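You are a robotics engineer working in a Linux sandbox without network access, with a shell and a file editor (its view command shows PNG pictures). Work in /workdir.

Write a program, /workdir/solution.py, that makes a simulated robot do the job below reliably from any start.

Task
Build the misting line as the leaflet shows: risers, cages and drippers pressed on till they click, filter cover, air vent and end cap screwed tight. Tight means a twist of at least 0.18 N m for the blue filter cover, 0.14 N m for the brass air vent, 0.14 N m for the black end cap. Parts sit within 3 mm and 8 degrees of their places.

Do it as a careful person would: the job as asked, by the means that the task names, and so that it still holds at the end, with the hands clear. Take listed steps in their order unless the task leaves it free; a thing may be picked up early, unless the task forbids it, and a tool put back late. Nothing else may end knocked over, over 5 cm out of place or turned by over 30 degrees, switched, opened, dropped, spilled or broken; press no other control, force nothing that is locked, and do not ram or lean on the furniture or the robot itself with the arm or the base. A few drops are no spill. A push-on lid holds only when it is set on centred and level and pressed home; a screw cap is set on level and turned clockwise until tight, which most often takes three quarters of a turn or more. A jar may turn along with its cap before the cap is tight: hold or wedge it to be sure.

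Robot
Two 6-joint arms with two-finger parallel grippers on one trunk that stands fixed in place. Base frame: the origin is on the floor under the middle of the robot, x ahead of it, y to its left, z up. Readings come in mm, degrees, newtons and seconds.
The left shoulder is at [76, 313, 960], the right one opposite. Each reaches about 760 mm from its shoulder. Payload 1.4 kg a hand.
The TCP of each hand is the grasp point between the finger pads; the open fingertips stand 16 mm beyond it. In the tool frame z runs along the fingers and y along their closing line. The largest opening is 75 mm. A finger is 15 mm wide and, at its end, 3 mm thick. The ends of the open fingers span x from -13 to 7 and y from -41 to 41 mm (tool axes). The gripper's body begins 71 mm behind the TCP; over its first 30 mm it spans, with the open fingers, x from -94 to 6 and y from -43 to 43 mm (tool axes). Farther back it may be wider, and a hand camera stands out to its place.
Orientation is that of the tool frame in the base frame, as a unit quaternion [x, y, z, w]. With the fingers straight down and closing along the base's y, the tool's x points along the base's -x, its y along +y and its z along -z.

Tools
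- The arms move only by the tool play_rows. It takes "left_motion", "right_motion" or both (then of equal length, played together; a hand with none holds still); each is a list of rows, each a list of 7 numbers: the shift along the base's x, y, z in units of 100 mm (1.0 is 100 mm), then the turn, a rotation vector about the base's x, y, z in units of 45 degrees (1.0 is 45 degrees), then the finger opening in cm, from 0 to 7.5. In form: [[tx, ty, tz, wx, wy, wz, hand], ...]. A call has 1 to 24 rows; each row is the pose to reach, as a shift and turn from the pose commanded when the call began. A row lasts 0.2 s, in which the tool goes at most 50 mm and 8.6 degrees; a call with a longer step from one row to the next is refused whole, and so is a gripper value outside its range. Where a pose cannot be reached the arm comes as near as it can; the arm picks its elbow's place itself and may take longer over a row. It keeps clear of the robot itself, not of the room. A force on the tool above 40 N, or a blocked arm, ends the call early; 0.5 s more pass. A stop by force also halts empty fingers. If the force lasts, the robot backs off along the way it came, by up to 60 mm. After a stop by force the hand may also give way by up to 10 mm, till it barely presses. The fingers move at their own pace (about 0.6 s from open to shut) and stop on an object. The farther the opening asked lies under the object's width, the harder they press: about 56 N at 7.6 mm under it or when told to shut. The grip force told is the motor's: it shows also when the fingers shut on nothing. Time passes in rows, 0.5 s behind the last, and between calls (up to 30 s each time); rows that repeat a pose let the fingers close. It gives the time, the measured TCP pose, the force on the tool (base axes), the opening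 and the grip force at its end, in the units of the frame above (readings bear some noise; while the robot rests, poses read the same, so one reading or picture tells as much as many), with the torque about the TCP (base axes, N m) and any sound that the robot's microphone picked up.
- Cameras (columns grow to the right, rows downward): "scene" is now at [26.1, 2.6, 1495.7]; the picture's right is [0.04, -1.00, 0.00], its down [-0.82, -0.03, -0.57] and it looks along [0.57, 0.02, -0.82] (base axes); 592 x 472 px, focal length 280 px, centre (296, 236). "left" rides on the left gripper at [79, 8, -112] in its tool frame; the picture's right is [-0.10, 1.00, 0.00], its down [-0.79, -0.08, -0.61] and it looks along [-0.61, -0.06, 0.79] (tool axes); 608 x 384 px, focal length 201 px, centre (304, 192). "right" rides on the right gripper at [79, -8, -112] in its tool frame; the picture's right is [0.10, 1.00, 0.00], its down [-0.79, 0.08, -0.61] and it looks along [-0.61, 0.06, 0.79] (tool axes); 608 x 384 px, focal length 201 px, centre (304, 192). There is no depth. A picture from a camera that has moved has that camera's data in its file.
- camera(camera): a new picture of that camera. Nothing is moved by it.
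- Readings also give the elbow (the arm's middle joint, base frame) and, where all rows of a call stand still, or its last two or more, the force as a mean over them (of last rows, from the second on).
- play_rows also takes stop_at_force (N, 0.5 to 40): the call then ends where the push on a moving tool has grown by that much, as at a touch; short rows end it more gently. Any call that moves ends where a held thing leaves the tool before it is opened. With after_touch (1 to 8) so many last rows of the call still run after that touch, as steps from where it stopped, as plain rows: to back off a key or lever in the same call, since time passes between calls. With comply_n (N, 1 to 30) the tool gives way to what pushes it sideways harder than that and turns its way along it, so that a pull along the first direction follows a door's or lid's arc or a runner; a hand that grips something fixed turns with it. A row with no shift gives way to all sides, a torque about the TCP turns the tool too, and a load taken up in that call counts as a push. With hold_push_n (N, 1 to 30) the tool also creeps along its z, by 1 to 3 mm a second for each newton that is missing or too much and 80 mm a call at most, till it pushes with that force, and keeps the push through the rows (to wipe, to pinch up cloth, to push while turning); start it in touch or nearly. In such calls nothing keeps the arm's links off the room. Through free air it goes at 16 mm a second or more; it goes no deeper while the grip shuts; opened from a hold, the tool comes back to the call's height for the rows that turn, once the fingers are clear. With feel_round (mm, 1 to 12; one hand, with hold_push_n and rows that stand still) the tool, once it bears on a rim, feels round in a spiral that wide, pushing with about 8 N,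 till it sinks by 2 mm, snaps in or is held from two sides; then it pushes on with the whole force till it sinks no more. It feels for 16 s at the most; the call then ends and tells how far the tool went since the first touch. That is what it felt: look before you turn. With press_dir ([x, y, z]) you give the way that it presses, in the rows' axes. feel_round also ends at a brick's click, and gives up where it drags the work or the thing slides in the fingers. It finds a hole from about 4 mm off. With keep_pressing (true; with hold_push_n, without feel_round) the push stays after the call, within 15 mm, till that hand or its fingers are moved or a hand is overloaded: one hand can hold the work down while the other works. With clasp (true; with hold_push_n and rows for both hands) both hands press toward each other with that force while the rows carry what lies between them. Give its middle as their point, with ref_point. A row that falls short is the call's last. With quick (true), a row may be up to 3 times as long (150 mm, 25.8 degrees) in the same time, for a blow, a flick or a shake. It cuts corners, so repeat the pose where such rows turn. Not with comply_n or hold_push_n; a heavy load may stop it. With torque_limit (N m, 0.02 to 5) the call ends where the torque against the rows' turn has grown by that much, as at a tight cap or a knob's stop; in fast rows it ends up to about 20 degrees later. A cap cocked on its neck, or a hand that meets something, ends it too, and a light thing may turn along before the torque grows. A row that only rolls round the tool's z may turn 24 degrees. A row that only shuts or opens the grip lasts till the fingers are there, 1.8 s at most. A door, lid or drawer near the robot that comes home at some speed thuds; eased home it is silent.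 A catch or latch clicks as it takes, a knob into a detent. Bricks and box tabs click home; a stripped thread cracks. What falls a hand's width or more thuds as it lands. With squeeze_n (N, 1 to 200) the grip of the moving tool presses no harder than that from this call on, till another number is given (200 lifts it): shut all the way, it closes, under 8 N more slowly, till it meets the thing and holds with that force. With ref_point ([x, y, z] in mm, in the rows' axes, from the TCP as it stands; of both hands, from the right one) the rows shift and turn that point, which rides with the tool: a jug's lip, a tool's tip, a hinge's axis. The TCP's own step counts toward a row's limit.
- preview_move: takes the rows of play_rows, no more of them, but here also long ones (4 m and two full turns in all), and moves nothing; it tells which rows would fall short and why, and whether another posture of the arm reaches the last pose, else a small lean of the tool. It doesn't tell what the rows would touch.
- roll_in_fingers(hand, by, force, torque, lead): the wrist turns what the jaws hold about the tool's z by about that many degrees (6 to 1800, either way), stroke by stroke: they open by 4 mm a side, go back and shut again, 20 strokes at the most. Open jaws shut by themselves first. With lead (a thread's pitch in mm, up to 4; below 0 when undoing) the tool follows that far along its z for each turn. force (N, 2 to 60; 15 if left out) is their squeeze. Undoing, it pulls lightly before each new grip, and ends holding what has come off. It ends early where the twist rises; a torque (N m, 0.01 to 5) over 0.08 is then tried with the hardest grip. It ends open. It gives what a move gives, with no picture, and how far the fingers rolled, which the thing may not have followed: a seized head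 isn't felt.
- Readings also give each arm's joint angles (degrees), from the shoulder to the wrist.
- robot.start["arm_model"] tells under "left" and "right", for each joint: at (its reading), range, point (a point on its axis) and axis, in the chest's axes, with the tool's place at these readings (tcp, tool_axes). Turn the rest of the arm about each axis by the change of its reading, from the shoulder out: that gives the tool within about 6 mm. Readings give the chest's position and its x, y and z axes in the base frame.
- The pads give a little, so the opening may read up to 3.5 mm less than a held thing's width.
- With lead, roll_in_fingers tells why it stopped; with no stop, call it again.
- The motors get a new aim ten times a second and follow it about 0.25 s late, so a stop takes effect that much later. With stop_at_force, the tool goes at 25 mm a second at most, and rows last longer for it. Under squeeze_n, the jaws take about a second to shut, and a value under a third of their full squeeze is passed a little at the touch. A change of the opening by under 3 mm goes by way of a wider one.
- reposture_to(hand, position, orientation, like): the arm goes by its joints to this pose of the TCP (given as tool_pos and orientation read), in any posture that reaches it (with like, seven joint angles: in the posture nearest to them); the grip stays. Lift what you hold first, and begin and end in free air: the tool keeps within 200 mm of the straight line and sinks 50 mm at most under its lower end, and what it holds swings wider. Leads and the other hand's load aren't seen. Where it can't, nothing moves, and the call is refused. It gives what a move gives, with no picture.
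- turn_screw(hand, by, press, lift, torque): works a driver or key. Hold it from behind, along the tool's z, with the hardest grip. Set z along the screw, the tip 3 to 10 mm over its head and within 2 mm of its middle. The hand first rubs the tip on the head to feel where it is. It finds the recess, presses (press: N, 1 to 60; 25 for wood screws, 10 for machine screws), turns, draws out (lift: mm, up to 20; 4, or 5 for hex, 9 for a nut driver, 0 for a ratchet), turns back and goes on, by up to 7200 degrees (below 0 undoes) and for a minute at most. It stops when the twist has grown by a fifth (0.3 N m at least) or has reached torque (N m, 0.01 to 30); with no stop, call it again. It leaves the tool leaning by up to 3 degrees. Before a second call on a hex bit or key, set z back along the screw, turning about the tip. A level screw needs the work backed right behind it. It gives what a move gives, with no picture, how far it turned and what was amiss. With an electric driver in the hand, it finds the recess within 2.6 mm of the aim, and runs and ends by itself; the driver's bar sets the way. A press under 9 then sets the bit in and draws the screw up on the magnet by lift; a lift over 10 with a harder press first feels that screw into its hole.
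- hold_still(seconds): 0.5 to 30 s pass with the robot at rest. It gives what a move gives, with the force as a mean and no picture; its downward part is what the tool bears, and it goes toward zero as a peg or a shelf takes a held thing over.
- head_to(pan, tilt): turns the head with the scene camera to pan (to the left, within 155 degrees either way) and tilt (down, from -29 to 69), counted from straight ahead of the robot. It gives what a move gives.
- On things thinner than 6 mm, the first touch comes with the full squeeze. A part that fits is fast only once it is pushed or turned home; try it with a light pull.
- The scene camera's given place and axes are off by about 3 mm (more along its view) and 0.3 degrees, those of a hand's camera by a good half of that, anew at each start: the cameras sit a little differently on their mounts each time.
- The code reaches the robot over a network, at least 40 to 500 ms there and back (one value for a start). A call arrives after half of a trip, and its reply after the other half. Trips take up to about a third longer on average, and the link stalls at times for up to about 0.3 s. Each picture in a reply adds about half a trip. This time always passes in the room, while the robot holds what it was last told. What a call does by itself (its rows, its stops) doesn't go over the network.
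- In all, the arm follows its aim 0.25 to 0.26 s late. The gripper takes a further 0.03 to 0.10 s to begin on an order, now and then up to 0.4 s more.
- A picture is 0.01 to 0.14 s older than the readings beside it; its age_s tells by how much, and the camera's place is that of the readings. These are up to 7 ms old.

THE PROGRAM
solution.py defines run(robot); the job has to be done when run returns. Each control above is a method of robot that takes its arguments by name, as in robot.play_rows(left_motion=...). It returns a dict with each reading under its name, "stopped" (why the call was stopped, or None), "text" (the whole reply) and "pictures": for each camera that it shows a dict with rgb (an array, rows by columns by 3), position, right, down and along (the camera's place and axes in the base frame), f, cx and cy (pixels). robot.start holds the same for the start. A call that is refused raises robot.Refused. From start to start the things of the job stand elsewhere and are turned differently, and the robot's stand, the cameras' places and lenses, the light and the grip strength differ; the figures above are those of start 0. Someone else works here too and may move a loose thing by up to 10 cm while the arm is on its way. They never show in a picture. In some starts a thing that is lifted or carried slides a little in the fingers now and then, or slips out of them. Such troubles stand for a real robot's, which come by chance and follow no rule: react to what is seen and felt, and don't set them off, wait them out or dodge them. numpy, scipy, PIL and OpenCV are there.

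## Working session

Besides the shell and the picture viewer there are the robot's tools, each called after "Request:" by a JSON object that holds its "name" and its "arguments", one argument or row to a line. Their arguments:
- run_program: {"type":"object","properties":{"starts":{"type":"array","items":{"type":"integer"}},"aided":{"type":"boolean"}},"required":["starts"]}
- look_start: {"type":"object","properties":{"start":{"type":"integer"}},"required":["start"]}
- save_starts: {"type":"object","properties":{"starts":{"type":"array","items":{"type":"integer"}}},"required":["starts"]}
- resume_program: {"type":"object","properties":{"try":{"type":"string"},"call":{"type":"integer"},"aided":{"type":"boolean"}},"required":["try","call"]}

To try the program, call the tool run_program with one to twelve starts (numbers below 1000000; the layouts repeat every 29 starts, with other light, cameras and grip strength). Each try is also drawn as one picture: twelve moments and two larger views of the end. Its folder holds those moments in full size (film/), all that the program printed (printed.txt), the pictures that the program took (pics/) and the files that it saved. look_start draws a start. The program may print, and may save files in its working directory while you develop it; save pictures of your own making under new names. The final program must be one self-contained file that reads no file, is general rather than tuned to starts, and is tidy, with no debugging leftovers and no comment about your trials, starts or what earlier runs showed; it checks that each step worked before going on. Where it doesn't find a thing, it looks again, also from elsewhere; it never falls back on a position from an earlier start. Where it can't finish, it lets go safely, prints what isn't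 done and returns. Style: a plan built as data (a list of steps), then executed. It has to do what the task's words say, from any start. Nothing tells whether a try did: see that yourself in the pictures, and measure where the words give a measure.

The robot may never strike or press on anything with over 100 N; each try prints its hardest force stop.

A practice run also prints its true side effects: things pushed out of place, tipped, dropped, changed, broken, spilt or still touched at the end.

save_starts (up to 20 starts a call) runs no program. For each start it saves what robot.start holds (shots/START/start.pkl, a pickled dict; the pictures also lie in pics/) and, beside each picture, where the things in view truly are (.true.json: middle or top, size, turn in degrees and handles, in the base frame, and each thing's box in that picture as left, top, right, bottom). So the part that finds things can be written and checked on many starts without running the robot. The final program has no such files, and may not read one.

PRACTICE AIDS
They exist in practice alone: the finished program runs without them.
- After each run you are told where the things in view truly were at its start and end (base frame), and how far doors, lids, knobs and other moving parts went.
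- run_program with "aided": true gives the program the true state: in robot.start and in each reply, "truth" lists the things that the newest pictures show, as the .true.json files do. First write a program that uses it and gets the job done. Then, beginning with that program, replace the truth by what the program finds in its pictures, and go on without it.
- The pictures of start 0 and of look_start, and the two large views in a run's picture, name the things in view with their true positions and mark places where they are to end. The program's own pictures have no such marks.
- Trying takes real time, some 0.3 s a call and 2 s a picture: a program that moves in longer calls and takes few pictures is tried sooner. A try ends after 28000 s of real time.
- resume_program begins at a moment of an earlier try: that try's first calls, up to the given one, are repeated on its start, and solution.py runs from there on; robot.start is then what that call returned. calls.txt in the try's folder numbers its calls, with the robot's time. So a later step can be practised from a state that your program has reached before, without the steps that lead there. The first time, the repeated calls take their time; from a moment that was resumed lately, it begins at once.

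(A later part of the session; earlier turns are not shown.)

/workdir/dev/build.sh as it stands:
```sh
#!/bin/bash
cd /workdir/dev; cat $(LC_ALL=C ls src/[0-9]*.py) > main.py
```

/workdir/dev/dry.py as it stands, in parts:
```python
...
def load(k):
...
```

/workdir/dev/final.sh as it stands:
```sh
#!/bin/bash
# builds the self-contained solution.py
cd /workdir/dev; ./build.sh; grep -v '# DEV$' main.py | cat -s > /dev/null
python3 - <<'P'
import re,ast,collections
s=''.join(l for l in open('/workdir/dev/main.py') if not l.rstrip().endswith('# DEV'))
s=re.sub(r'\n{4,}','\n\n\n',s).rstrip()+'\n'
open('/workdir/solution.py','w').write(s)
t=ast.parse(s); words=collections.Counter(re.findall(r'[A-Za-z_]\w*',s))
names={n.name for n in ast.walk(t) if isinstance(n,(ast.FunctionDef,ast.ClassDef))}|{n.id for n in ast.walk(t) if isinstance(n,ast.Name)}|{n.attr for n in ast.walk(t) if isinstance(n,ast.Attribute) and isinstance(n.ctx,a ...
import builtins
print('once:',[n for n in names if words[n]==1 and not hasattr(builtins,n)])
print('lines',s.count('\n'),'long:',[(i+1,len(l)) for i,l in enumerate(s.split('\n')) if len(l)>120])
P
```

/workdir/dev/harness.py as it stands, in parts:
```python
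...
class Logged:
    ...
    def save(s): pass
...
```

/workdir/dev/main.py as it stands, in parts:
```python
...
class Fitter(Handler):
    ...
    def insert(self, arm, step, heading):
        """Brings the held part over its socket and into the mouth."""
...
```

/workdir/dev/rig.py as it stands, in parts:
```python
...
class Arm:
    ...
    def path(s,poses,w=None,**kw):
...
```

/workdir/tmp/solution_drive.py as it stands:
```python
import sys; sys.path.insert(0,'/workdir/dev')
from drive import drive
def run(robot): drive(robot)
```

```bash
cd /workdir; cut -c1-170 runs/043_start2/log.txt | grep -v -E "tighten|turn " | head -60; cat solution.py
```

```text
## cover state 188 t=343.2 real=0 cpu=0
  [188] way arm=left cost=0.93 angles=[60.0 84.0 -10.4] place=[430.0 -15.0 740.0 0 0 1.0] sign=0.75
  [191] hover part=cover:0.75 moved=[0.08 0.01 -0.08]
  [198] trouble step=cover what=the left arm was stopped: stopped in row 4 (left hand): the arm was blocked (hand on something outside); the commanded pose is now the mea
  [201] way arm=left cost=1.87 angles=[50.0 238.0 -129.7] place=[385.0 30.0 740.0 0 0 1.0] sign=-0.77
  [205] hover part=cover:0.60 moved=[0.07 -0.06 -0.2]
  [213] around part=cover:0.45 off=[0.45 1.7 -1.6]
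  [215] rest off=[-0.68 -0.02 0.94] elbow=57.70
  [216] grip width=48.70
  [218] held part=cover:0.65 width=48.70 shift=[-0.7 0.21 -0.85 -0.22 -0.27 -0.26]
  [222] held part=cover:0.78 width=48.70 shift=[-0.16 0.07 0.04 -0.09 -0.13 -0.11]
  [228] way arm=left cost=1.06 angles=[45.0 -39.7 -7.1] sign=0.71
  [232] hover part=cover:0.86 moved=[0.19 0.28 0.06]
  [237] around part=cover:0.75 off=[0.04 -1.5 -1.7]
  [240] rest off=[0.13 -0.08 0.42] elbow=135.80
  [241] grip width=49.00
  [243] held part=cover:0.81 width=49.00 shift=[-0.07 -0.34 0.39 0.21 -0.59 -0.21]
  [246] held part=cover:0.75 width=49.00 shift=[0.1 0.07 -0.14 -0.08 0.17 0.08]
  [253] held part=cover:0.79 width=49.00 shift=[0.01 0.03 0.02 -0.05 0.11 0.05]
  [255] in aim=[0.65 0.02 4.5] nod=[-1.0 0.28 -4.0] at=[-1.0 0.28 -4.0] want=[0 0] force=[-1.1 0.9 -0.3] elbow=86.30
  [258] push n=2 at=[0.08 -0.18 -0.14] force=[-1.5 -1.3 1.5] part=cover:0.73
  [260] stroke range=[-67.1 52.9] tilt=44.84
  [348] left part=cover:0.89 at=[0.03 0.07 -0.4] lean=[0.09 0.1]
## end state 352 t=749.8 real=335 cpu=46
import sys; sys.path.insert(0,'/workdir/dev')
from drive import drive
def run(robot): drive(robot, state=('041_start2',188), steps=['cover'])
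```

```bash
cd /workdir/dev; ./final.sh; cp ../solution.py ../tmp/final_v3.py; grep -n -E "open\(|pickle|note\(|DEV|dbg|import " ../solution.py; sed -n 1,30p ../solution.py
```

```text
once: []
lines 1998 long: []
8:import copy
9:import functools
10:import itertools
11:from collections import namedtuple
13:import cv2
14:import numpy as np
15:from scipy.optimize import minimize
16:from scipy.spatial import ConvexHull
17:from scipy.spatial.transform import Rotation
"""Builds the misting line of the leaflet.

The program keeps a model of the table: every part as a simple solid, and the
errors of both arms and all cameras.  A Kalman filter corrects it with the
outlines in each picture.  PLAN, at the end, lists the steps.
Lengths are in mm, angles in radians unless a name says otherwise.
"""
import copy
import functools
import itertools
from collections import namedtuple

import cv2
import numpy as np
from scipy.optimize import minimize
from scipy.spatial import ConvexHull
from scipy.spatial.transform import Rotation

DEG = np.pi / 180
UP = np.array([0.0, 0.0, 1.0])
OVER = np.diag([1.0, -1.0, -1.0])       # upside down
TABLE = 740.0


# ---------------------------------------------------------------- poses

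def unit(v):
    v = np.asarray(v, float)
    return v / np.maximum(np.linalg.norm(v, axis=-1, keepdims=True), 1e-9)
```

Request:
{"name": "run_program", "arguments": {
  "starts": [3031,3041,3042,3043,3044,3016,3019,3022,3025,3028,3034,3037]
}}

```text
start 3031: the program ran to its end; ended at 2021 s after 1103 calls; force stops 0; side effects: none; picture: runs/044_start3031/film.png
truly, at the start (base frame, mm): orange nozzle middle [530.0, -120.0, 768.0], turned -93.0 degrees; orange nozzle middle [528.0, -163.0, 768.0], turned -93.0 degrees; white spinner middle [398.0, 23.0, 745.0], turned -83.0 degrees; orange nozzle middle [525.0, -206.0, 768.0], turned -93.0 degrees; white spinner middle [395.0, 76.0, 745.0], turned -70.0 degrees; filter screen middle [498.0, 313.0, 775.0], turned -68.0 degrees; rubber seal middle [499.0, 248.0, 758.0], turned -100.0 degrees; green riser middle [513.0, 80.0, 790.0], turned -86.0 degrees; grey cage middle [444.0, -187.0, 761.0], turned -116.0 degrees; yellow riser middle [507.0, 170.0, 790.0], turned -86.0 degrees; grey cage middle [519.0, -289.0, 761.0], turned -71.0 degrees; blue riser middle [510.0, 125.0, 790.0], turned -86.0 degrees; red dripper middle [516.0, 35.0, 764.0], turned -86.0 degrees; red dripper middle [520.0, -10.0, 764.0], turned -86.0 degrees; blue filter cover middle [607.0, 327.0, 779.0], turned -97.0 degrees; brass air vent middle [432.0, 142.0, 762.0], turned -86.0 degrees
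truly, at the end (base frame, mm): orange nozzle middle [625.0, 99.0, 881.0], turned -72.0 degrees; white spinner middle [626.0, -20.0, 892.0], turned -85.0 degrees; orange nozzle middle [625.0, 40.0, 881.0], turned -72.0 degrees; white spinner middle [626.0, 99.0, 892.0], turned -62.0 degrees; orange nozzle middle [626.0, -20.0, 881.0], turned -77.0 degrees; white spinner middle [626.0, 40.0, 892.0], turned -61.0 degrees; rubber seal middle [625.0, 230.0, 797.0], turned -107.0 degrees; green riser middle [625.0, 100.0, 833.0], turned -80.0 degrees; grey cage middle [625.0, 100.0, 888.0], turned -82.0 degrees; yellow riser middle [625.0, 40.0, 833.0], turned -95.0 degrees; grey cage middle [625.0, 40.0, 888.0], turned -42.0 degrees; blue riser middle [625.0, -20.0, 833.0], turned -104.0 degrees; grey cage middle [625.0, -20.0, 888.0], turned -125.0 degrees; red dripper middle [625.0, -115.0, 807.0], turned -105.0 degrees; red dripper middle [625.0, -73.0, 807.0], turned -97.0 degrees; blue filter cover middle [625.0, 230.0, 839.0], turned -123.0 degrees
The misting line is built.

start 3041: the program ran to its end; ended at 2255 s after 1121 calls; force stops 0; side effects: none; picture: runs/044_start3041/film.png
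truly, at the start (base frame, mm): orange nozzle middle [528.0, -93.0, 768.0], turned -115.0 degrees; white spinner middle [466.0, 81.0, 745.0], turned -107.0 degrees; orange nozzle middle [510.0, -132.0, 768.0], turned -115.0 degrees; white spinner middle [407.0, 60.0, 745.0], turned -106.0 degrees; orange nozzle middle [492.0, -171.0, 768.0], turned -115.0 degrees; white spinner middle [451.0, 40.0, 745.0], turned -106.0 degrees; filter screen middle [559.0, 288.0, 775.0], turned -73.0 degrees; rubber seal middle [417.0, 215.0, 758.0], turned -92.0 degrees; green riser middle [525.0, 72.0, 790.0], turned -86.0 degrees; grey cage middle [561.0, -321.0, 761.0], turned -110.0 degrees; yellow riser middle [520.0, 162.0, 790.0], turned -86.0 degrees; grey cage middle [539.0, -254.0, 761.0], turned -77.0 degrees; blue riser middle [522.0, 117.0, 790.0], turned -86.0 degrees; grey cage middle [751.0, -239.0, 761.0], turned -88.0 degrees; red dripper middle [528.0, 27.0, 764.0], turned -86.0 degrees; red dripper middle [531.0, -18.0, 764.0], turned -86.0 degrees
truly, at the end (base frame, mm): orange nozzle middle [626.0, -20.0, 881.0], turned -115.0 degrees; orange nozzle middle [625.0, 101.0, 881.0], turned -88.0 degrees; white spinner middle [626.0, 101.0, 892.0], turned -89.0 degrees; orange nozzle middle [626.0, 40.0, 881.0], turned -92.0 degrees; white spinner middle [626.0, 40.0, 892.0], turned -96.0 degrees; rubber seal middle [624.0, 230.0, 797.0], turned -86.0 degrees; green riser middle [625.0, 100.0, 833.0], turned -81.0 degrees; grey cage middle [625.0, 100.0, 888.0], turned -70.0 degrees; yellow riser middle [625.0, 40.0, 833.0], turned -95.0 degrees; grey cage middle [625.0, 40.0, 888.0], turned -51.0 degrees; blue riser middle [625.0, -20.0, 833.0], turned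 -104.0 degrees; grey cage middle [625.0, -20.0, 888.0], turned -66.0 degrees; red dripper middle [625.0, -115.0, 807.0], turned -116.0 degrees; red dripper middle [625.0, -73.0, 807.0], turned -95.0 degrees; blue filter cover middle [625.0, 230.0, 839.0], turned -92.0 degrees; brass air vent middle [625.0, 158.0, 814.0], turned -63.0 degrees
The misting line is built.

start 3042: the program ran to its end; ended at 2233 s after 1077 calls; force stops 0; side effects: none; picture: runs/044_start3042/film.png
truly, at the start (base frame, mm): orange nozzle middle [523.0, -122.0, 768.0], turned -111.0 degrees; white spinner middle [407.0, 135.0, 745.0], turned -92.0 degrees; orange nozzle middle [508.0, -162.0, 768.0], turned -111.0 degrees; white spinner middle [387.0, -5.0, 745.0], turned -95.0 degrees; orange nozzle middle [493.0, -203.0, 768.0], turned -111.0 degrees; white spinner middle [427.0, -30.0, 745.0], turned -101.0 degrees; filter screen middle [565.0, 298.0, 775.0], turned -115.0 degrees; rubber seal middle [440.0, 260.0, 758.0], turned -107.0 degrees; green riser middle [500.0, 72.0, 790.0], turned -80.0 degrees; grey cage middle [574.0, -327.0, 761.0], turned -75.0 degrees; yellow riser middle [485.0, 161.0, 790.0], turned -80.0 degrees; grey cage middle [594.0, -265.0, 761.0], turned -79.0 degrees; blue riser middle [492.0, 116.0, 790.0], turned -80.0 degrees; grey cage middle [671.0, -266.0, 761.0], turned -121.0 degrees; red dripper middle [508.0, 28.0, 764.0], turned -80.0 degrees; red dripper middle [515.0, -17.0, 764.0], turned -80.0 degrees
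truly, at the end (base frame, mm): orange nozzle middle [626.0, 100.0, 881.0], turned -89.0 degrees; white spinner middle [625.0, 40.0, 892.0], turned -92.0 degrees; orange nozzle middle [625.0, 40.0, 881.0], turned -88.0 degrees; white spinner middle [626.0, 100.0, 892.0], turned -72.0 degrees; orange nozzle middle [626.0, -20.0, 881.0], turned -96.0 degrees; rubber seal middle [625.0, 229.0, 797.0], turned -108.0 degrees; green riser middle [625.0, 100.0, 833.0], turned -73.0 degrees; grey cage middle [625.0, 100.0, 888.0], turned -38.0 degrees; yellow riser middle [625.0, 40.0, 833.0], turned -87.0 degrees; grey cage middle [625.0, -20.0, 888.0], turned -55.0 degrees; blue riser middle [625.0, -20.0, 833.0], turned -98.0 degrees; grey cage middle [625.0, 40.0, 888.0], turned -93.0 degrees; red dripper middle [625.0, -115.0, 807.0], turned -124.0 degrees; red dripper middle [625.0, -73.0, 807.0], turned -90.0 degrees; blue filter cover middle [625.0, 230.0, 839.0], turned -96.0 degrees; brass air vent middle [625.0, 158.0, 814.0], turned -91.0 degrees
cover: the cover isn't between the fingers
The misting line is built.

start 3043: the program ran to its end; ended at 2353 s after 1136 calls; force stops 0; side effects: none; picture: runs/044_start3043/film.png
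truly, at the start (base frame, mm): orange nozzle middle [529.0, -99.0, 768.0], turned -82.0 degrees; white spinner middle [424.0, 181.0, 745.0], turned -73.0 degrees; orange nozzle middle [535.0, -142.0, 768.0], turned -82.0 degrees; white spinner middle [421.0, 29.0, 745.0], turned -99.0 degrees; orange nozzle middle [541.0, -185.0, 768.0], turned -82.0 degrees; white spinner middle [419.0, -31.0, 745.0], turned -98.0 degrees; filter screen middle [550.0, 300.0, 775.0], turned -125.0 degrees; rubber seal middle [454.0, 260.0, 758.0], turned -95.0 degrees; green riser middle [484.0, 97.0, 790.0], turned -86.0 degrees; grey cage middle [611.0, -319.0, 761.0], turned -59.0 degrees; yellow riser middle [478.0, 187.0, 790.0], turned -86.0 degrees; grey cage middle [532.0, -281.0, 761.0], turned -118.0 degrees; blue riser middle [481.0, 142.0, 790.0], turned -86.0 degrees; grey cage middle [751.0, -197.0, 761.0], turned -102.0 degrees; red dripper middle [488.0, 53.0, 764.0], turned -86.0 degrees; red dripper middle [491.0, 8.0, 764.0], turned -86.0 degrees
truly, at the end (base frame, mm): orange nozzle middle [625.0, 100.0, 881.0], turned -62.0 degrees; white spinner middle [625.0, -21.0, 892.0], turned -105.0 degrees; orange nozzle middle [626.0, 40.0, 881.0], turned -63.0 degrees; white spinner middle [626.0, 40.0, 892.0], turned -87.0 degrees; orange nozzle middle [625.0, -20.0, 881.0], turned -68.0 degrees; white spinner middle [625.0, 100.0, 892.0], turned -75.0 degrees; rubber seal middle [624.0, 230.0, 797.0], turned -71.0 degrees; green riser middle [625.0, 100.0, 833.0], turned -81.0 degrees; grey cage middle [625.0, 40.0, 888.0], turned -13.0 degrees; yellow riser middle [625.0, 40.0, 833.0], turned -97.0 degrees; grey cage middle [625.0, 100.0, 888.0], turned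 -85.0 degrees; blue riser middle [625.0, -20.0, 833.0], turned -106.0 degrees; grey cage middle [625.0, -20.0, 888.0], turned -92.0 degrees; red dripper middle [625.0, -115.0, 807.0], turned -149.0 degrees; red dripper middle [625.0, -73.0, 807.0], turned -102.0 degrees; blue filter cover middle [625.0, 230.0, 839.0], turned -110.0 degrees
blue spinner: the right arm was stopped: stopped in row 9 (right hand): the held thing left the tool; the commanded pose is now the measured one
The misting line is built.

start 3044: the program ran to its end; ended at 2095 s after 1088 calls; force stops 0; side effects: none; picture: runs/044_start3044/film.png
truly, at the start (base frame, mm): orange nozzle middle [520.0, -120.0, 768.0], turned -88.0 degrees; white spinner middle [554.0, 104.0, 745.0], turned -108.0 degrees; orange nozzle middle [521.0, -163.0, 768.0], turned -88.0 degrees; white spinner middle [397.0, 103.0, 745.0], turned -90.0 degrees; orange nozzle middle [522.0, -206.0, 768.0], turned -88.0 degrees; white spinner middle [539.0, -35.0, 745.0], turned -84.0 degrees; filter screen middle [413.0, 216.0, 775.0], turned -82.0 degrees; rubber seal middle [527.0, 263.0, 758.0], turned -108.0 degrees; green riser middle [485.0, 93.0, 790.0], turned -88.0 degrees; grey cage middle [475.0, -267.0, 761.0], turned -100.0 degrees; yellow riser middle [482.0, 183.0, 790.0], turned -88.0 degrees; grey cage middle [589.0, -289.0, 761.0], turned -88.0 degrees; blue riser middle [484.0, 138.0, 790.0], turned -88.0 degrees; grey cage middle [660.0, -301.0, 761.0], turned -64.0 degrees; red dripper middle [487.0, 48.0, 764.0], turned -88.0 degrees; red dripper middle [489.0, 3.0, 764.0], turned -88.0 degrees
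truly, at the end (base frame, mm): orange nozzle middle [626.0, 99.0, 881.0], turned -65.0 degrees; white spinner middle [626.0, 40.0, 892.0], turned -111.0 degrees; orange nozzle middle [626.0, 40.0, 881.0], turned -68.0 degrees; white spinner middle [626.0, 99.0, 892.0], turned -78.0 degrees; orange nozzle middle [626.0, -20.0, 881.0], turned -73.0 degrees; white spinner middle [626.0, -20.0, 892.0], turned -86.0 degrees; rubber seal middle [625.0, 230.0, 797.0], turned -99.0 degrees; green riser middle [625.0, 100.0, 833.0], turned -83.0 degrees; grey cage middle [625.0, 100.0, 888.0], turned -66.0 degrees; yellow riser middle [625.0, 40.0, 833.0], turned -98.0 degrees; grey cage middle [625.0, -20.0, 888.0], turned -63.0 degrees; blue riser middle [625.0, -20.0, 833.0], turned -108.0 degrees; grey cage middle [625.0, 40.0, 888.0], turned -31.0 degrees; red dripper middle [625.0, -115.0, 807.0], turned -121.0 degrees; red dripper middle [625.0, -73.0, 807.0], turned -101.0 degrees; blue filter cover middle [625.0, 230.0, 839.0], turned -148.0 degrees
The misting line is built.

start 3016: the program ran to its end; ended at 2192 s after 988 calls; force stops 0; side effects: none; picture: runs/044_start3016/film.png
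truly, at the start (base frame, mm): orange nozzle middle [513.0, -68.0, 768.0], turned -105.0 degrees; white spinner middle [406.0, 112.0, 745.0], turned -91.0 degrees; orange nozzle middle [502.0, -110.0, 768.0], turned -105.0 degrees; white spinner middle [388.0, 33.0, 745.0], turned -104.0 degrees; orange nozzle middle [491.0, -151.0, 768.0], turned -105.0 degrees; white spinner middle [430.0, 24.0, 745.0], turned -83.0 degrees; filter screen middle [544.0, 381.0, 775.0], turned -108.0 degrees; rubber seal middle [475.0, 265.0, 758.0], turned -81.0 degrees; green riser middle [495.0, 96.0, 790.0], turned -98.0 degrees; grey cage middle [418.0, -250.0, 761.0], turned -77.0 degrees; yellow riser middle [508.0, 186.0, 790.0], turned -98.0 degrees; grey cage middle [585.0, -282.0, 761.0], turned -56.0 degrees; blue riser middle [502.0, 141.0, 790.0], turned -98.0 degrees; grey cage middle [664.0, -252.0, 761.0], turned -77.0 degrees; red dripper middle [489.0, 52.0, 764.0], turned -98.0 degrees; red dripper middle [482.0, 7.0, 764.0], turned -98.0 degrees
truly, at the end (base frame, mm): orange nozzle middle [626.0, -20.0, 881.0], turned -105.0 degrees; white spinner middle [626.0, -20.0, 892.0], turned -114.0 degrees; orange nozzle middle [625.0, 40.0, 881.0], turned -85.0 degrees; white spinner middle [626.0, 100.0, 892.0], turned -80.0 degrees; orange nozzle middle [626.0, 100.0, 881.0], turned -77.0 degrees; white spinner middle [624.0, 40.0, 892.0], turned -67.0 degrees; rubber seal middle [624.0, 230.0, 797.0], turned -89.0 degrees; green riser middle [625.0, 100.0, 833.0], turned -93.0 degrees; grey cage middle [625.0, 100.0, 888.0], turned -40.0 degrees; yellow riser middle [625.0, 40.0, 833.0], turned -108.0 degrees; grey cage middle [625.0, 40.0, 888.0], turned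 -27.0 degrees; blue riser middle [625.0, -20.0, 833.0], turned -116.0 degrees; grey cage middle [625.0, -20.0, 888.0], turned -55.0 degrees; red dripper middle [625.0, -115.0, 807.0], turned -159.0 degrees; red dripper middle [625.0, -73.0, 807.0], turned -112.0 degrees; blue filter cover middle [625.0, 230.0, 839.0], turned -115.0 degrees
green spinner: the spinner isn't where it was
The misting line is built.

start 3019: the program ran to its end; ended at 2337 s after 1074 calls; force stops 0; side effects: none; picture: runs/044_start3019/film.png
truly, at the start (base frame, mm): orange nozzle middle [511.0, -164.0, 768.0], turned -94.0 degrees; white spinner middle [406.0, 21.0, 745.0], turned -91.0 degrees; orange nozzle middle [507.0, -207.0, 768.0], turned -94.0 degrees; white spinner middle [430.0, -28.0, 745.0], turned -93.0 degrees; orange nozzle middle [504.0, -250.0, 768.0], turned -94.0 degrees; white spinner middle [426.0, -73.0, 745.0], turned -111.0 degrees; filter screen middle [644.0, 332.0, 775.0], turned -53.0 degrees; rubber seal middle [549.0, 218.0, 758.0], turned -91.0 degrees; green riser middle [512.0, 49.0, 790.0], turned -102.0 degrees; grey cage middle [426.0, -194.0, 761.0], turned -64.0 degrees; yellow riser middle [531.0, 137.0, 790.0], turned -102.0 degrees; grey cage middle [704.0, -270.0, 761.0], turned -100.0 degrees; blue riser middle [522.0, 93.0, 790.0], turned -102.0 degrees; grey cage middle [528.0, -317.0, 761.0], turned -79.0 degrees; red dripper middle [503.0, 5.0, 764.0], turned -102.0 degrees; red dripper middle [494.0, -39.0, 764.0], turned -102.0 degrees
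truly, at the end (base frame, mm): orange nozzle middle [626.0, 50.0, 881.0], turned -76.0 degrees; white spinner middle [626.0, 49.0, 892.0], turned -79.0 degrees; orange nozzle middle [626.0, -70.0, 881.0], turned -84.0 degrees; white spinner middle [626.0, -71.0, 892.0], turned -108.0 degrees; orange nozzle middle [626.0, -10.0, 881.0], turned -75.0 degrees; white spinner middle [626.0, -10.0, 892.0], turned -116.0 degrees; rubber seal middle [624.0, 180.0, 797.0], turned -93.0 degrees; green riser middle [625.0, 50.0, 833.0], turned -98.0 degrees; grey cage middle [625.0, 50.0, 888.0], turned -35.0 degrees; yellow riser middle [625.0, -10.0, 833.0], turned -111.0 degrees; grey cage middle [625.0, -70.0, 888.0], turned -104.0 degrees; blue riser middle [625.0, -70.0, 833.0], turned -119.0 degrees; grey cage middle [625.0, -10.0, 888.0], turned -50.0 degrees; red dripper middle [625.0, -165.0, 807.0], turned -130.0 degrees; red dripper middle [625.0, -123.0, 807.0], turned -115.0 degrees; blue filter cover middle [625.0, 180.0, 839.0], turned -105.0 degrees
The misting line is built.

start 3022: the program ran to its end; ended at 2641 s after 1354 calls; force stops 0; side effects: none; picture: runs/044_start3022/film.png
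truly, at the start (base frame, mm): orange nozzle middle [490.0, -108.0, 768.0], turned -71.0 degrees; white spinner middle [445.0, 76.0, 745.0], turned -121.0 degrees; orange nozzle middle [504.0, -149.0, 768.0], turned -71.0 degrees; white spinner middle [405.0, 146.0, 745.0], turned -112.0 degrees; orange nozzle middle [518.0, -190.0, 768.0], turned -71.0 degrees; white spinner middle [463.0, 28.0, 745.0], turned -55.0 degrees; filter screen middle [525.0, 233.0, 775.0], turned -82.0 degrees; rubber seal middle [420.0, 232.0, 758.0], turned -93.0 degrees; green riser middle [537.0, 71.0, 790.0], turned -84.0 degrees; grey cage middle [430.0, -251.0, 761.0], turned -85.0 degrees; yellow riser middle [528.0, 161.0, 790.0], turned -84.0 degrees; grey cage middle [591.0, -237.0, 761.0], turned -92.0 degrees; blue riser middle [533.0, 116.0, 790.0], turned -84.0 degrees; grey cage middle [660.0, -304.0, 761.0], turned -71.0 degrees; red dripper middle [542.0, 26.0, 764.0], turned -84.0 degrees; red dripper middle [546.0, -19.0, 764.0], turned -84.0 degrees
truly, at the end (base frame, mm): orange nozzle middle [626.0, 40.0, 881.0], turned -51.0 degrees; white spinner middle [625.0, 40.0, 892.0], turned -115.0 degrees; orange nozzle middle [626.0, 100.0, 881.0], turned -49.0 degrees; white spinner middle [626.0, -19.0, 892.0], turned -147.0 degrees; orange nozzle middle [625.0, -20.0, 881.0], turned -59.0 degrees; white spinner middle [626.0, 100.0, 892.0], turned -40.0 degrees; rubber seal middle [624.0, 230.0, 797.0], turned -90.0 degrees; green riser middle [625.0, 100.0, 833.0], turned -80.0 degrees; grey cage middle [625.0, 100.0, 888.0], turned -48.0 degrees; yellow riser middle [625.0, 40.0, 833.0], turned -94.0 degrees; grey cage middle [625.0, -20.0, 888.0], turned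 -72.0 degrees; blue riser middle [625.0, -20.0, 833.0], turned -97.0 degrees; grey cage middle [625.0, 40.0, 888.0], turned -40.0 degrees; red dripper middle [625.0, -115.0, 807.0], turned -156.0 degrees; red dripper middle [625.0, -73.0, 807.0], turned -92.0 degrees; blue filter cover middle [625.0, 230.0, 839.0], turned -141.0 degrees
blue riser: the grip on the blue riser is wrong
yellow spinner: the spinner doesn't go in
yellow spinner: the spinner doesn't go in
The misting line is built.

start 3025: the program ran to its end; ended at 2526 s after 1150 calls; force stops 0; side effects: none; picture: runs/044_start3025/film.png
truly, at the start (base frame, mm): orange nozzle middle [515.0, -65.0, 768.0], turned -79.0 degrees; white spinner middle [381.0, 23.0, 745.0], turned -107.0 degrees; orange nozzle middle [523.0, -107.0, 768.0], turned -79.0 degrees; white spinner middle [432.0, 72.0, 745.0], turned -65.0 degrees; orange nozzle middle [532.0, -150.0, 768.0], turned -79.0 degrees; white spinner middle [385.0, -33.0, 745.0], turned -73.0 degrees; filter screen middle [432.0, 290.0, 775.0], turned -67.0 degrees; rubber seal middle [512.0, 264.0, 758.0], turned -65.0 degrees; green riser middle [503.0, 94.0, 790.0], turned -84.0 degrees; grey cage middle [540.0, -313.0, 761.0], turned -77.0 degrees; yellow riser middle [494.0, 183.0, 790.0], turned -84.0 degrees; grey cage middle [583.0, -229.0, 761.0], turned -78.0 degrees; blue riser middle [499.0, 138.0, 790.0], turned -84.0 degrees; grey cage middle [630.0, -300.0, 761.0], turned -92.0 degrees; red dripper middle [508.0, 49.0, 764.0], turned -84.0 degrees; red dripper middle [513.0, 4.0, 764.0], turned -84.0 degrees
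truly, at the end (base frame, mm): orange nozzle middle [624.0, 39.0, 881.0], turned -61.0 degrees; white spinner middle [625.0, 39.0, 892.0], turned -81.0 degrees; orange nozzle middle [625.0, 100.0, 881.0], turned -58.0 degrees; orange nozzle middle [626.0, -20.0, 881.0], turned -68.0 degrees; white spinner middle [625.0, 100.0, 892.0], turned -47.0 degrees; rubber seal middle [625.0, 230.0, 797.0], turned -62.0 degrees; green riser middle [625.0, 100.0, 833.0], turned -79.0 degrees; grey cage middle [625.0, 100.0, 888.0], turned -40.0 degrees; yellow riser middle [625.0, 40.0, 833.0], turned -95.0 degrees; grey cage middle [625.0, -20.0, 888.0], turned -59.0 degrees; blue riser middle [625.0, -20.0, 833.0], turned -99.0 degrees; grey cage middle [625.0, 40.0, 888.0], turned -60.0 degrees; red dripper middle [625.0, -115.0, 807.0], turned -110.0 degrees; red dripper middle [625.0, -73.0, 807.0], turned -96.0 degrees; blue filter cover middle [625.0, 230.0, 839.0], turned -98.0 degrees; brass air vent middle [625.0, 158.0, 814.0], turned -57.0 degrees
The misting line is built.

start 3028: the program ran to its end; ended at 1794 s after 996 calls; force stops 0; side effects: none; picture: runs/044_start3028/film.png
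truly, at the start (base frame, mm): orange nozzle middle [440.0, -168.0, 768.0], turned -60.0 degrees; white spinner middle [344.0, 41.0, 745.0], turned -62.0 degrees; orange nozzle middle [461.0, -205.0, 768.0], turned -60.0 degrees; white spinner middle [359.0, 4.0, 745.0], turned -65.0 degrees; orange nozzle middle [483.0, -242.0, 768.0], turned -60.0 degrees; white spinner middle [422.0, -70.0, 745.0], turned -110.0 degrees; filter screen middle [437.0, 282.0, 775.0], turned -84.0 degrees; rubber seal middle [395.0, 113.0, 758.0], turned -109.0 degrees; green riser middle [491.0, 39.0, 790.0], turned -81.0 degrees; grey cage middle [350.0, -223.0, 761.0], turned -62.0 degrees; yellow riser middle [477.0, 128.0, 790.0], turned -81.0 degrees; grey cage middle [451.0, -344.0, 761.0], turned -97.0 degrees; blue riser middle [484.0, 83.0, 790.0], turned -81.0 degrees; grey cage middle [560.0, -329.0, 761.0], turned -89.0 degrees; red dripper middle [498.0, -6.0, 764.0], turned -81.0 degrees; red dripper middle [505.0, -50.0, 764.0], turned -81.0 degrees
truly, at the end (base frame, mm): orange nozzle middle [576.0, 50.0, 881.0], turned -35.0 degrees; white spinner middle [575.0, -70.0, 892.0], turned -88.0 degrees; orange nozzle middle [575.0, -70.0, 881.0], turned -49.0 degrees; white spinner middle [576.0, -10.0, 892.0], turned -51.0 degrees; orange nozzle middle [576.0, -10.0, 881.0], turned -39.0 degrees; white spinner middle [576.0, 50.0, 892.0], turned -91.0 degrees; rubber seal middle [574.0, 180.0, 797.0], turned -93.0 degrees; green riser middle [575.0, 50.0, 833.0], turned -75.0 degrees; grey cage middle [575.0, 50.0, 888.0], turned -28.0 degrees; yellow riser middle [575.0, -10.0, 833.0], turned -90.0 degrees; grey cage middle [575.0, -10.0, 888.0], turned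 -61.0 degrees; blue riser middle [575.0, -70.0, 833.0], turned -99.0 degrees; grey cage middle [575.0, -70.0, 888.0], turned -62.0 degrees; red dripper middle [575.0, -165.0, 807.0], turned -156.0 degrees; red dripper middle [575.0, -123.0, 807.0], turned -91.0 degrees; blue filter cover middle [575.0, 180.0, 839.0], turned -91.0 degrees
The misting line is built.

start 3034: the program ran to its end; ended at 2108 s after 1027 calls; force stops 0; side effects: none; picture: runs/044_start3034/film.png
truly, at the start (base frame, mm): orange nozzle middle [499.0, -85.0, 768.0], turned -57.0 degrees; white spinner middle [463.0, 79.0, 745.0], turned -59.0 degrees; orange nozzle middle [522.0, -121.0, 768.0], turned -57.0 degrees; white spinner middle [462.0, -17.0, 745.0], turned -108.0 degrees; orange nozzle middle [546.0, -157.0, 768.0], turned -57.0 degrees; white spinner middle [398.0, -16.0, 745.0], turned -111.0 degrees; filter screen middle [545.0, 369.0, 775.0], turned -58.0 degrees; rubber seal middle [519.0, 277.0, 758.0], turned -103.0 degrees; green riser middle [537.0, 100.0, 790.0], turned -100.0 degrees; grey cage middle [472.0, -257.0, 761.0], turned -51.0 degrees; yellow riser middle [552.0, 188.0, 790.0], turned -100.0 degrees; grey cage middle [585.0, -248.0, 761.0], turned -77.0 degrees; blue riser middle [545.0, 144.0, 790.0], turned -100.0 degrees; grey cage middle [672.0, -226.0, 761.0], turned -68.0 degrees; red dripper middle [530.0, 55.0, 764.0], turned -100.0 degrees; red dripper middle [522.0, 11.0, 764.0], turned -100.0 degrees
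truly, at the end (base frame, mm): orange nozzle middle [626.0, 40.0, 881.0], turned -40.0 degrees; white spinner middle [626.0, 40.0, 892.0], turned -55.0 degrees; orange nozzle middle [626.0, 100.0, 881.0], turned -34.0 degrees; white spinner middle [626.0, -20.0, 892.0], turned -116.0 degrees; orange nozzle middle [625.0, -20.0, 881.0], turned -49.0 degrees; white spinner middle [626.0, 100.0, 892.0], turned -88.0 degrees; rubber seal middle [625.0, 230.0, 797.0], turned -107.0 degrees; green riser middle [625.0, 100.0, 833.0], turned -97.0 degrees; grey cage middle [625.0, 100.0, 888.0], turned -17.0 degrees; yellow riser middle [625.0, 40.0, 833.0], turned -112.0 degrees; grey cage middle [625.0, 40.0, 888.0], turned -51.0 degrees; blue riser middle [625.0, -20.0, 833.0], turned -116.0 degrees; grey cage middle [625.0, -20.0, 888.0], turned -61.0 degrees; red dripper middle [625.0, -115.0, 807.0], turned -127.0 degrees; red dripper middle [625.0, -73.0, 807.0], turned -111.0 degrees; blue filter cover middle [625.0, 230.0, 839.0], turned -106.0 degrees
end cap: the end cap doesn't go home
The misting line is built.

start 3037: the program ran to its end; ended at 2020 s after 962 calls; force stops 0; side effects: none; picture: runs/044_start3037/film.png
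truly, at the start (base frame, mm): orange nozzle middle [457.0, -129.0, 768.0], turned -95.0 degrees; white spinner middle [346.0, 91.0, 745.0], turned -115.0 degrees; orange nozzle middle [453.0, -171.0, 768.0], turned -95.0 degrees; white spinner middle [377.0, 9.0, 745.0], turned -68.0 degrees; orange nozzle middle [449.0, -214.0, 768.0], turned -95.0 degrees; white spinner middle [331.0, -65.0, 745.0], turned -111.0 degrees; filter screen middle [369.0, 263.0, 775.0], turned -119.0 degrees; rubber seal middle [439.0, 222.0, 758.0], turned -89.0 degrees; green riser middle [480.0, 45.0, 790.0], turned -80.0 degrees; grey cage middle [358.0, -216.0, 761.0], turned -126.0 degrees; yellow riser middle [463.0, 133.0, 790.0], turned -80.0 degrees; grey cage middle [644.0, -230.0, 761.0], turned -60.0 degrees; blue riser middle [472.0, 89.0, 790.0], turned -80.0 degrees; grey cage middle [553.0, -329.0, 761.0], turned -95.0 degrees; red dripper middle [488.0, 0.0, 764.0], turned -80.0 degrees; red dripper middle [496.0, -44.0, 764.0], turned -80.0 degrees
truly, at the end (base frame, mm): orange nozzle middle [575.0, 50.0, 881.0], turned -76.0 degrees; white spinner middle [575.0, -71.0, 892.0], turned -146.0 degrees; orange nozzle middle [575.0, -71.0, 881.0], turned -88.0 degrees; white spinner middle [576.0, -10.0, 892.0], turned -83.0 degrees; orange nozzle middle [575.0, -10.0, 881.0], turned -79.0 degrees; white spinner middle [576.0, 50.0, 892.0], turned -84.0 degrees; rubber seal middle [574.0, 180.0, 797.0], turned -92.0 degrees; green riser middle [575.0, 50.0, 833.0], turned -74.0 degrees; grey cage middle [575.0, 50.0, 888.0], turned -91.0 degrees; yellow riser middle [575.0, -10.0, 833.0], turned -98.0 degrees; grey cage middle [575.0, -70.0, 888.0], turned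 -42.0 degrees; blue riser middle [575.0, -70.0, 833.0], turned -99.0 degrees; grey cage middle [575.0, -10.0, 888.0], turned -63.0 degrees; red dripper middle [575.0, -165.0, 807.0], turned -155.0 degrees; red dripper middle [575.0, -123.0, 807.0], turned -91.0 degrees; blue filter cover middle [575.0, 180.0, 839.0], turned -118.0 degrees
The misting line is built.
```

```bash
cd /workdir/runs; for s in 3041 3042 3025 3034; do echo $s; ls 044_start$s/film | tr '\n' ' '; echo; ls 044_start$s/pics | grep png | tail -12 | tr '\n' ' '; echo; done; tail -5 044_start3041/calls.txt
```

```text
3041
00_0s.png 01_53s.png 02_104s.png 03_211s.png 04_330s.png 05_523s.png 06_725s.png 07_899s.png 08_1110s.png 09_1514s.png 10_1862s.png 11_2255s.png 
948_right.png 951_left.png 956_left.png 961_left.png 964_left.png 970_left.png 977_left.png 981_left.png 983_left.png 988_left.png 993_left.png 996_left.png 
3042
00_0s.png 01_55s.png 02_103s.png 03_205s.png 04_332s.png 05_516s.png 06_712s.png 07_882s.png 08_1092s.png 09_1496s.png 10_1841s.png 11_2233s.png 
947_left.png 951_left.png 955_left.png 959_left.png 962_right.png 967_right.png 973_right.png 976_right.png 980_right.png 989_right.png 993_right.png 995_right.png 
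3025
00_0s.png 01_56s.png 02_138s.png 03_219s.png 04_351s.png 05_562s.png 06_868s.png 07_1078s.png 08_1336s.png 09_1646s.png 10_2252s.png 11_2526s.png 
948_left.png 954_left.png 960_left.png 964_left.png 966_left.png 971_left.png 975_left.png 978_left.png 983_left.png 989_left.png 993_left.png 997_right.png 
3034
00_0s.png 01_52s.png 02_114s.png 03_183s.png 04_297s.png 05_459s.png 06_705s.png 07_870s.png 08_1073s.png 09_1335s.png 10_1735s.png 11_2108s.png 
945_right.png 952_right.png 957_right.png 960_right.png 965_right.png 970_right.png 974_right.png 978_left.png 983_left.png 987_left.png 990_left.png 997_left.png 
1117 2245.8 s camera
1118 2247.2 s reposture_to
1119 2248.9 s play_rows
1120 2249.2 s camera
1121 2254.4 s play_rows
```

View /workdir/runs/044_start3041/film.png

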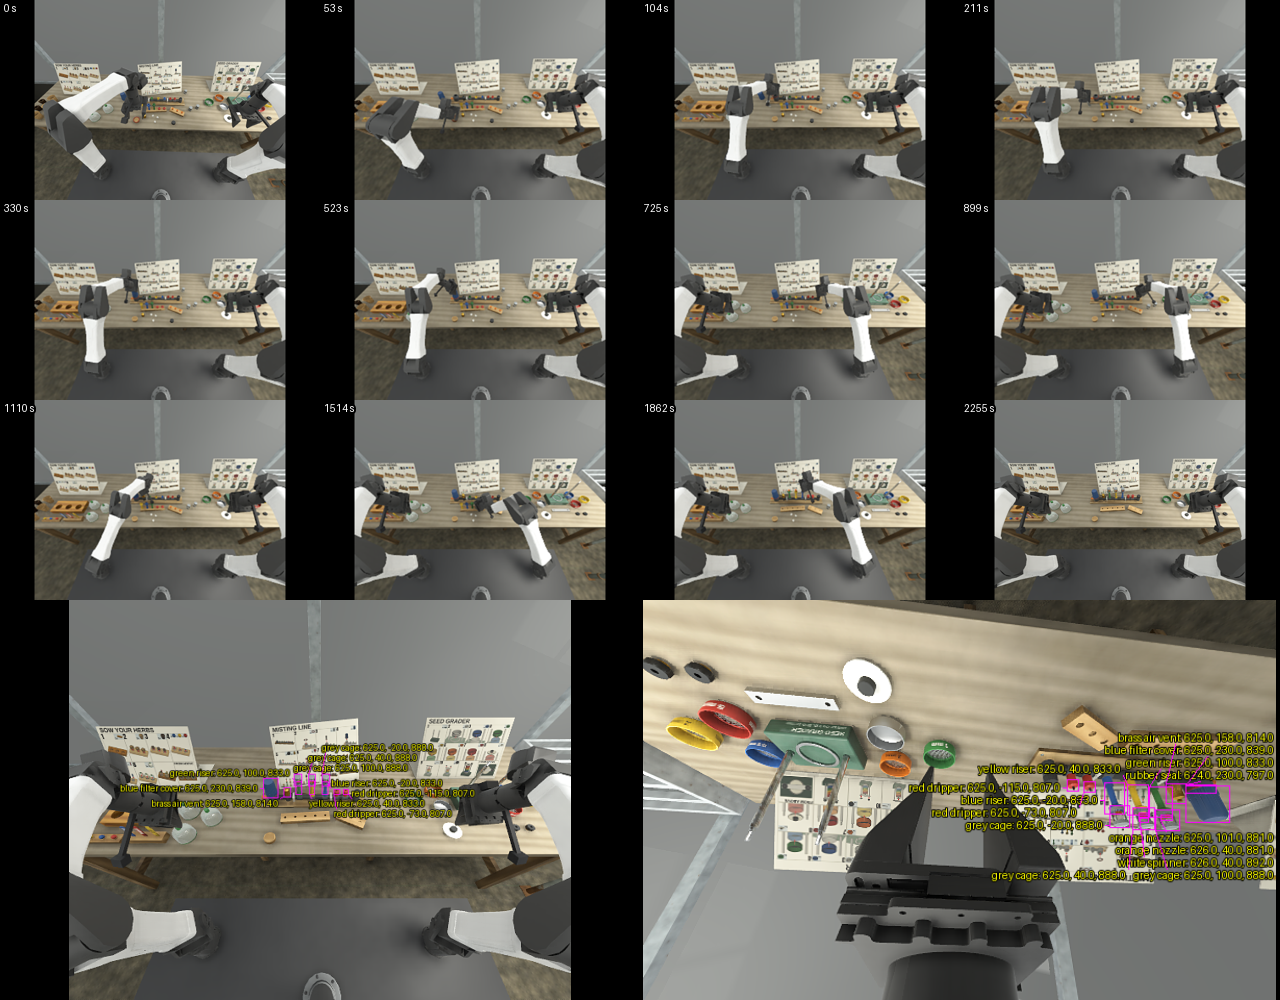

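```bash
cd /workdir/runs; cat > ../tmp/endv.py <<'P'
import sys,glob,json,os,numpy as np,cv2
from PIL import Image
def pics(run): return sorted(glob.glob(f'/workdir/runs/{run}/pics/*.png'),key=lambda f:int(os.path.basename(f).split('_')[0]))
def crop(f,pt,mm,size=300):
    j=json.load(open(f[:-4]+'.json')); im=np.array(Image.open(f).convert('RGB'))
    d=np.array(pt)-j['position']; z=d@j['along']; u=j['cx']+j['f']*(d@j['right'])/z; v=j['cy']+j['f']*(d@j['down'])/z
    h=mm*j['f']/z; s=size/2/h
    o=cv2.warpAffine(im,np.array([[-s,0,size/2+s*u],[0,-s,size/2+s*v]]),(size,size),flags=cv2.INTER_CUBIC)
    cv2.putText(o,f.split('start')[1].replace('/pics/',' ')[:-4],(3,14),0,.5,(255,255,0)); return o,z
if __name__=='__main__':
    rows=[]
    for a in sys.argv[1:]:
        run,x,y,z=a.split(','); P=pics(run)
        rows.append(np.hstack([crop(f,[float(x),float(y),float(z)],55,260)[0] for f in P[-4:]]))
    Image.fromarray(np.vstack(rows)).save('/workdir/tmp/a.png')
P
cat 044_start3041/pics/996_left.json | head -c 600; python3 ../tmp/endv.py 044_start3041,625,-20,885 044_start3042,625,-20,885 044_start3025,625,-20,885
```

```text
{"position": [499.3, 106.0, 959.4], "right": [0.4879, 0.8706, 0.0635], "down": [0.0509, -0.1009, 0.9936], "along": [0.8714, -0.4815, -0.0935], "f": 201.0, "cx": 304.0, "cy": 192.0, "age_s": 0.025}
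```

View /workdir/tmp/a.png

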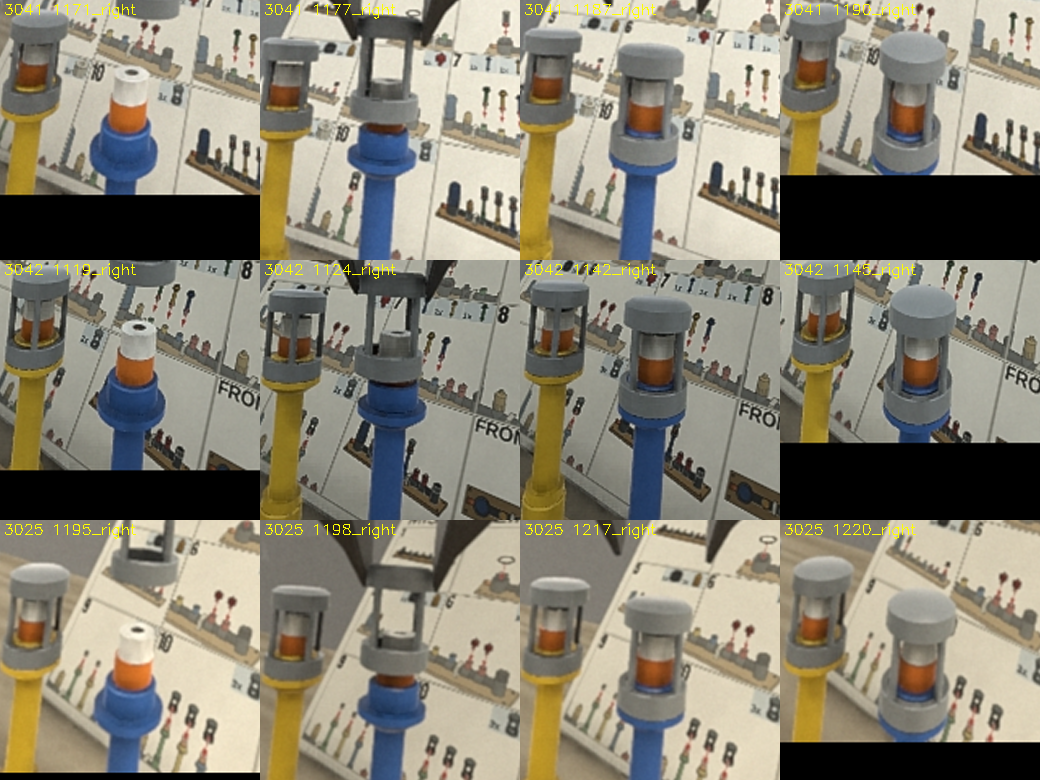

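```bash
cd /workdir/runs; cat > ../tmp/endc.py <<'P'
import sys,re; sys.path.insert(0,'/workdir/tmp')
from endv import *
def best(run,pt,first):
    out=None
    for f in pics(run):
        if 'scene' in f: continue
        j=json.load(open(f[:-4]+'.json')); d=np.array(pt)-j['position']; z=d@j['along']
        if z<60 or np.linalg.norm(d)>first: continue
        u=j['cx']+j['f']*(d@j['right'])/z; v=j['cy']+j['f']*(d@j['down'])/z
        if 50<u<558 and 30<v<215: out=f
    return out
ims=[]
for a in sys.argv[2:]:
    s,x,y=a.split(','); run=f'{sys.argv[1]}_start{s}'; x=float(x); y=float(y)
    for pt in ([x,y-400,800],[x,y-72,812]):
        f=best(run,pt,210) or best(run,pt,330); ims.append(crop(f,pt,42,200)[0])
while len(ims)%6: ims.append(0*ims[0])
Image.fromarray(np.vstack([np.hstack(ims[i:i+6]) for i in range(0,len(ims),6)])).save('/workdir/tmp/a.png')
P
python3 ../tmp/endc.py 044 3031,625,230 3041,625,230 3042,625,230 3043,625,230 3044,625,230 3016,625,230 3019,625,180 3022,625,230 3025,625,230 3028,575,180 3034,625,230 3037,575,180
```

```text
(no output)
```

View /workdir/tmp/a.png

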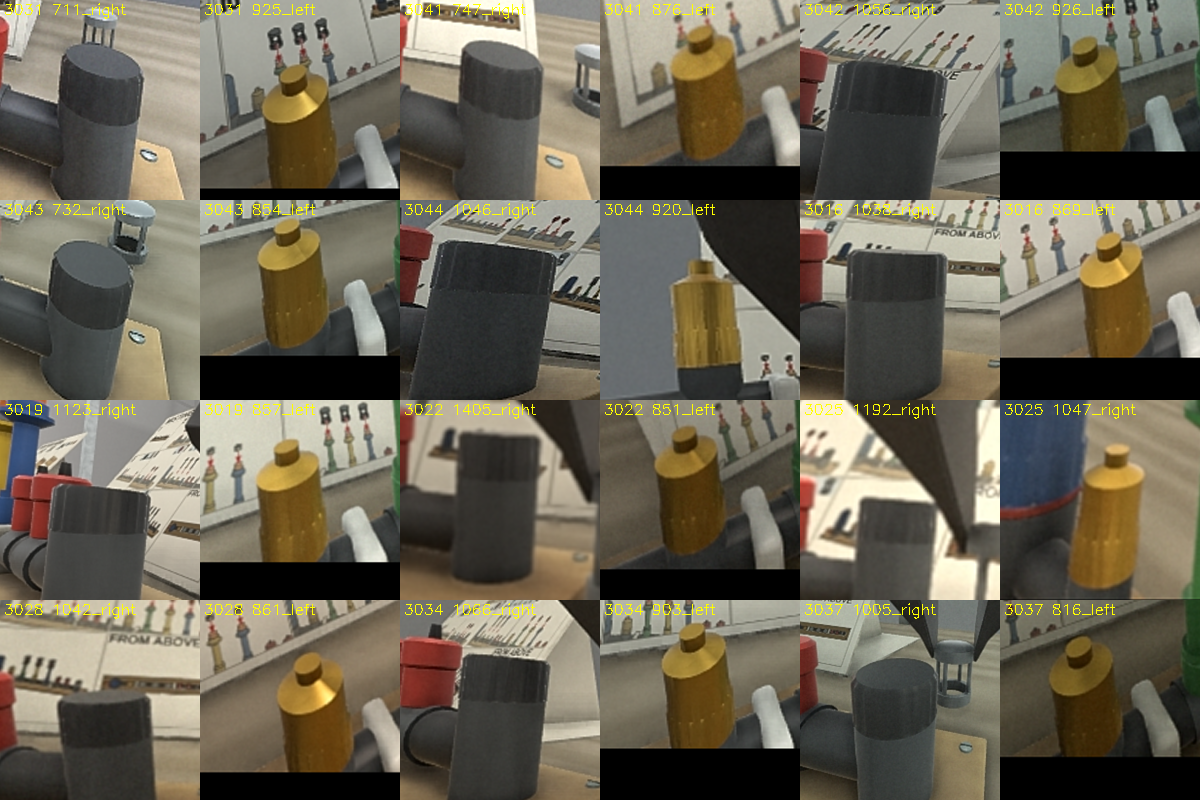

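```bash
cd /workdir; df -h /workdir | tail -1; du -sh runs; cp tmp/solution_drive.py solution.py; cat dev/summ.py
```

```text
/dev/vda        252G   27G   55G  33% /
23G	runs
"""summ.py NNN : one line for each try of a batch"""
import sys,glob,re
for d in sorted(glob.glob(f'/workdir/runs/{sys.argv[1]}_*'),key=lambda d:int(d.split('start')[1])):
    try: L=open(d+'/log.txt').read().split('\n')
    except OSError: continue
    out=[]; 
    for l in L:
        if l.startswith('## ') and not l.startswith('## end state'): nm=l[3:].split(' state')[0]; out.append([''.join(w[0] if i==0 and len(nm.split())>1 and w!='dripper' else w[:3] for i,w in enumerate(nm.split())),0,[]])
        elif ' rim ' in l: out[-1][1]+=1
        elif ' trouble ' in l: out[-1][2].append(l.split(']')[0].strip()+'] '+l.split('what=')[1].replace('the ','')[:48])
        elif ' LOST ' in l: out[-1][2].append('LOST')
        elif 'Error' in l or 'main.Trouble' in l: out and out[-1][2].append(l[:80])
    end=[l for l in L if l.startswith('##')][-1:] 
    print(d.split('/')[-1],len(out),'|',' '.join(f'{n}'+(f'*{r}' if r else '')+(str(t).replace("'",'') if t else '') for n,r,t in out if r or t),'|',end and end[0][3:])
```

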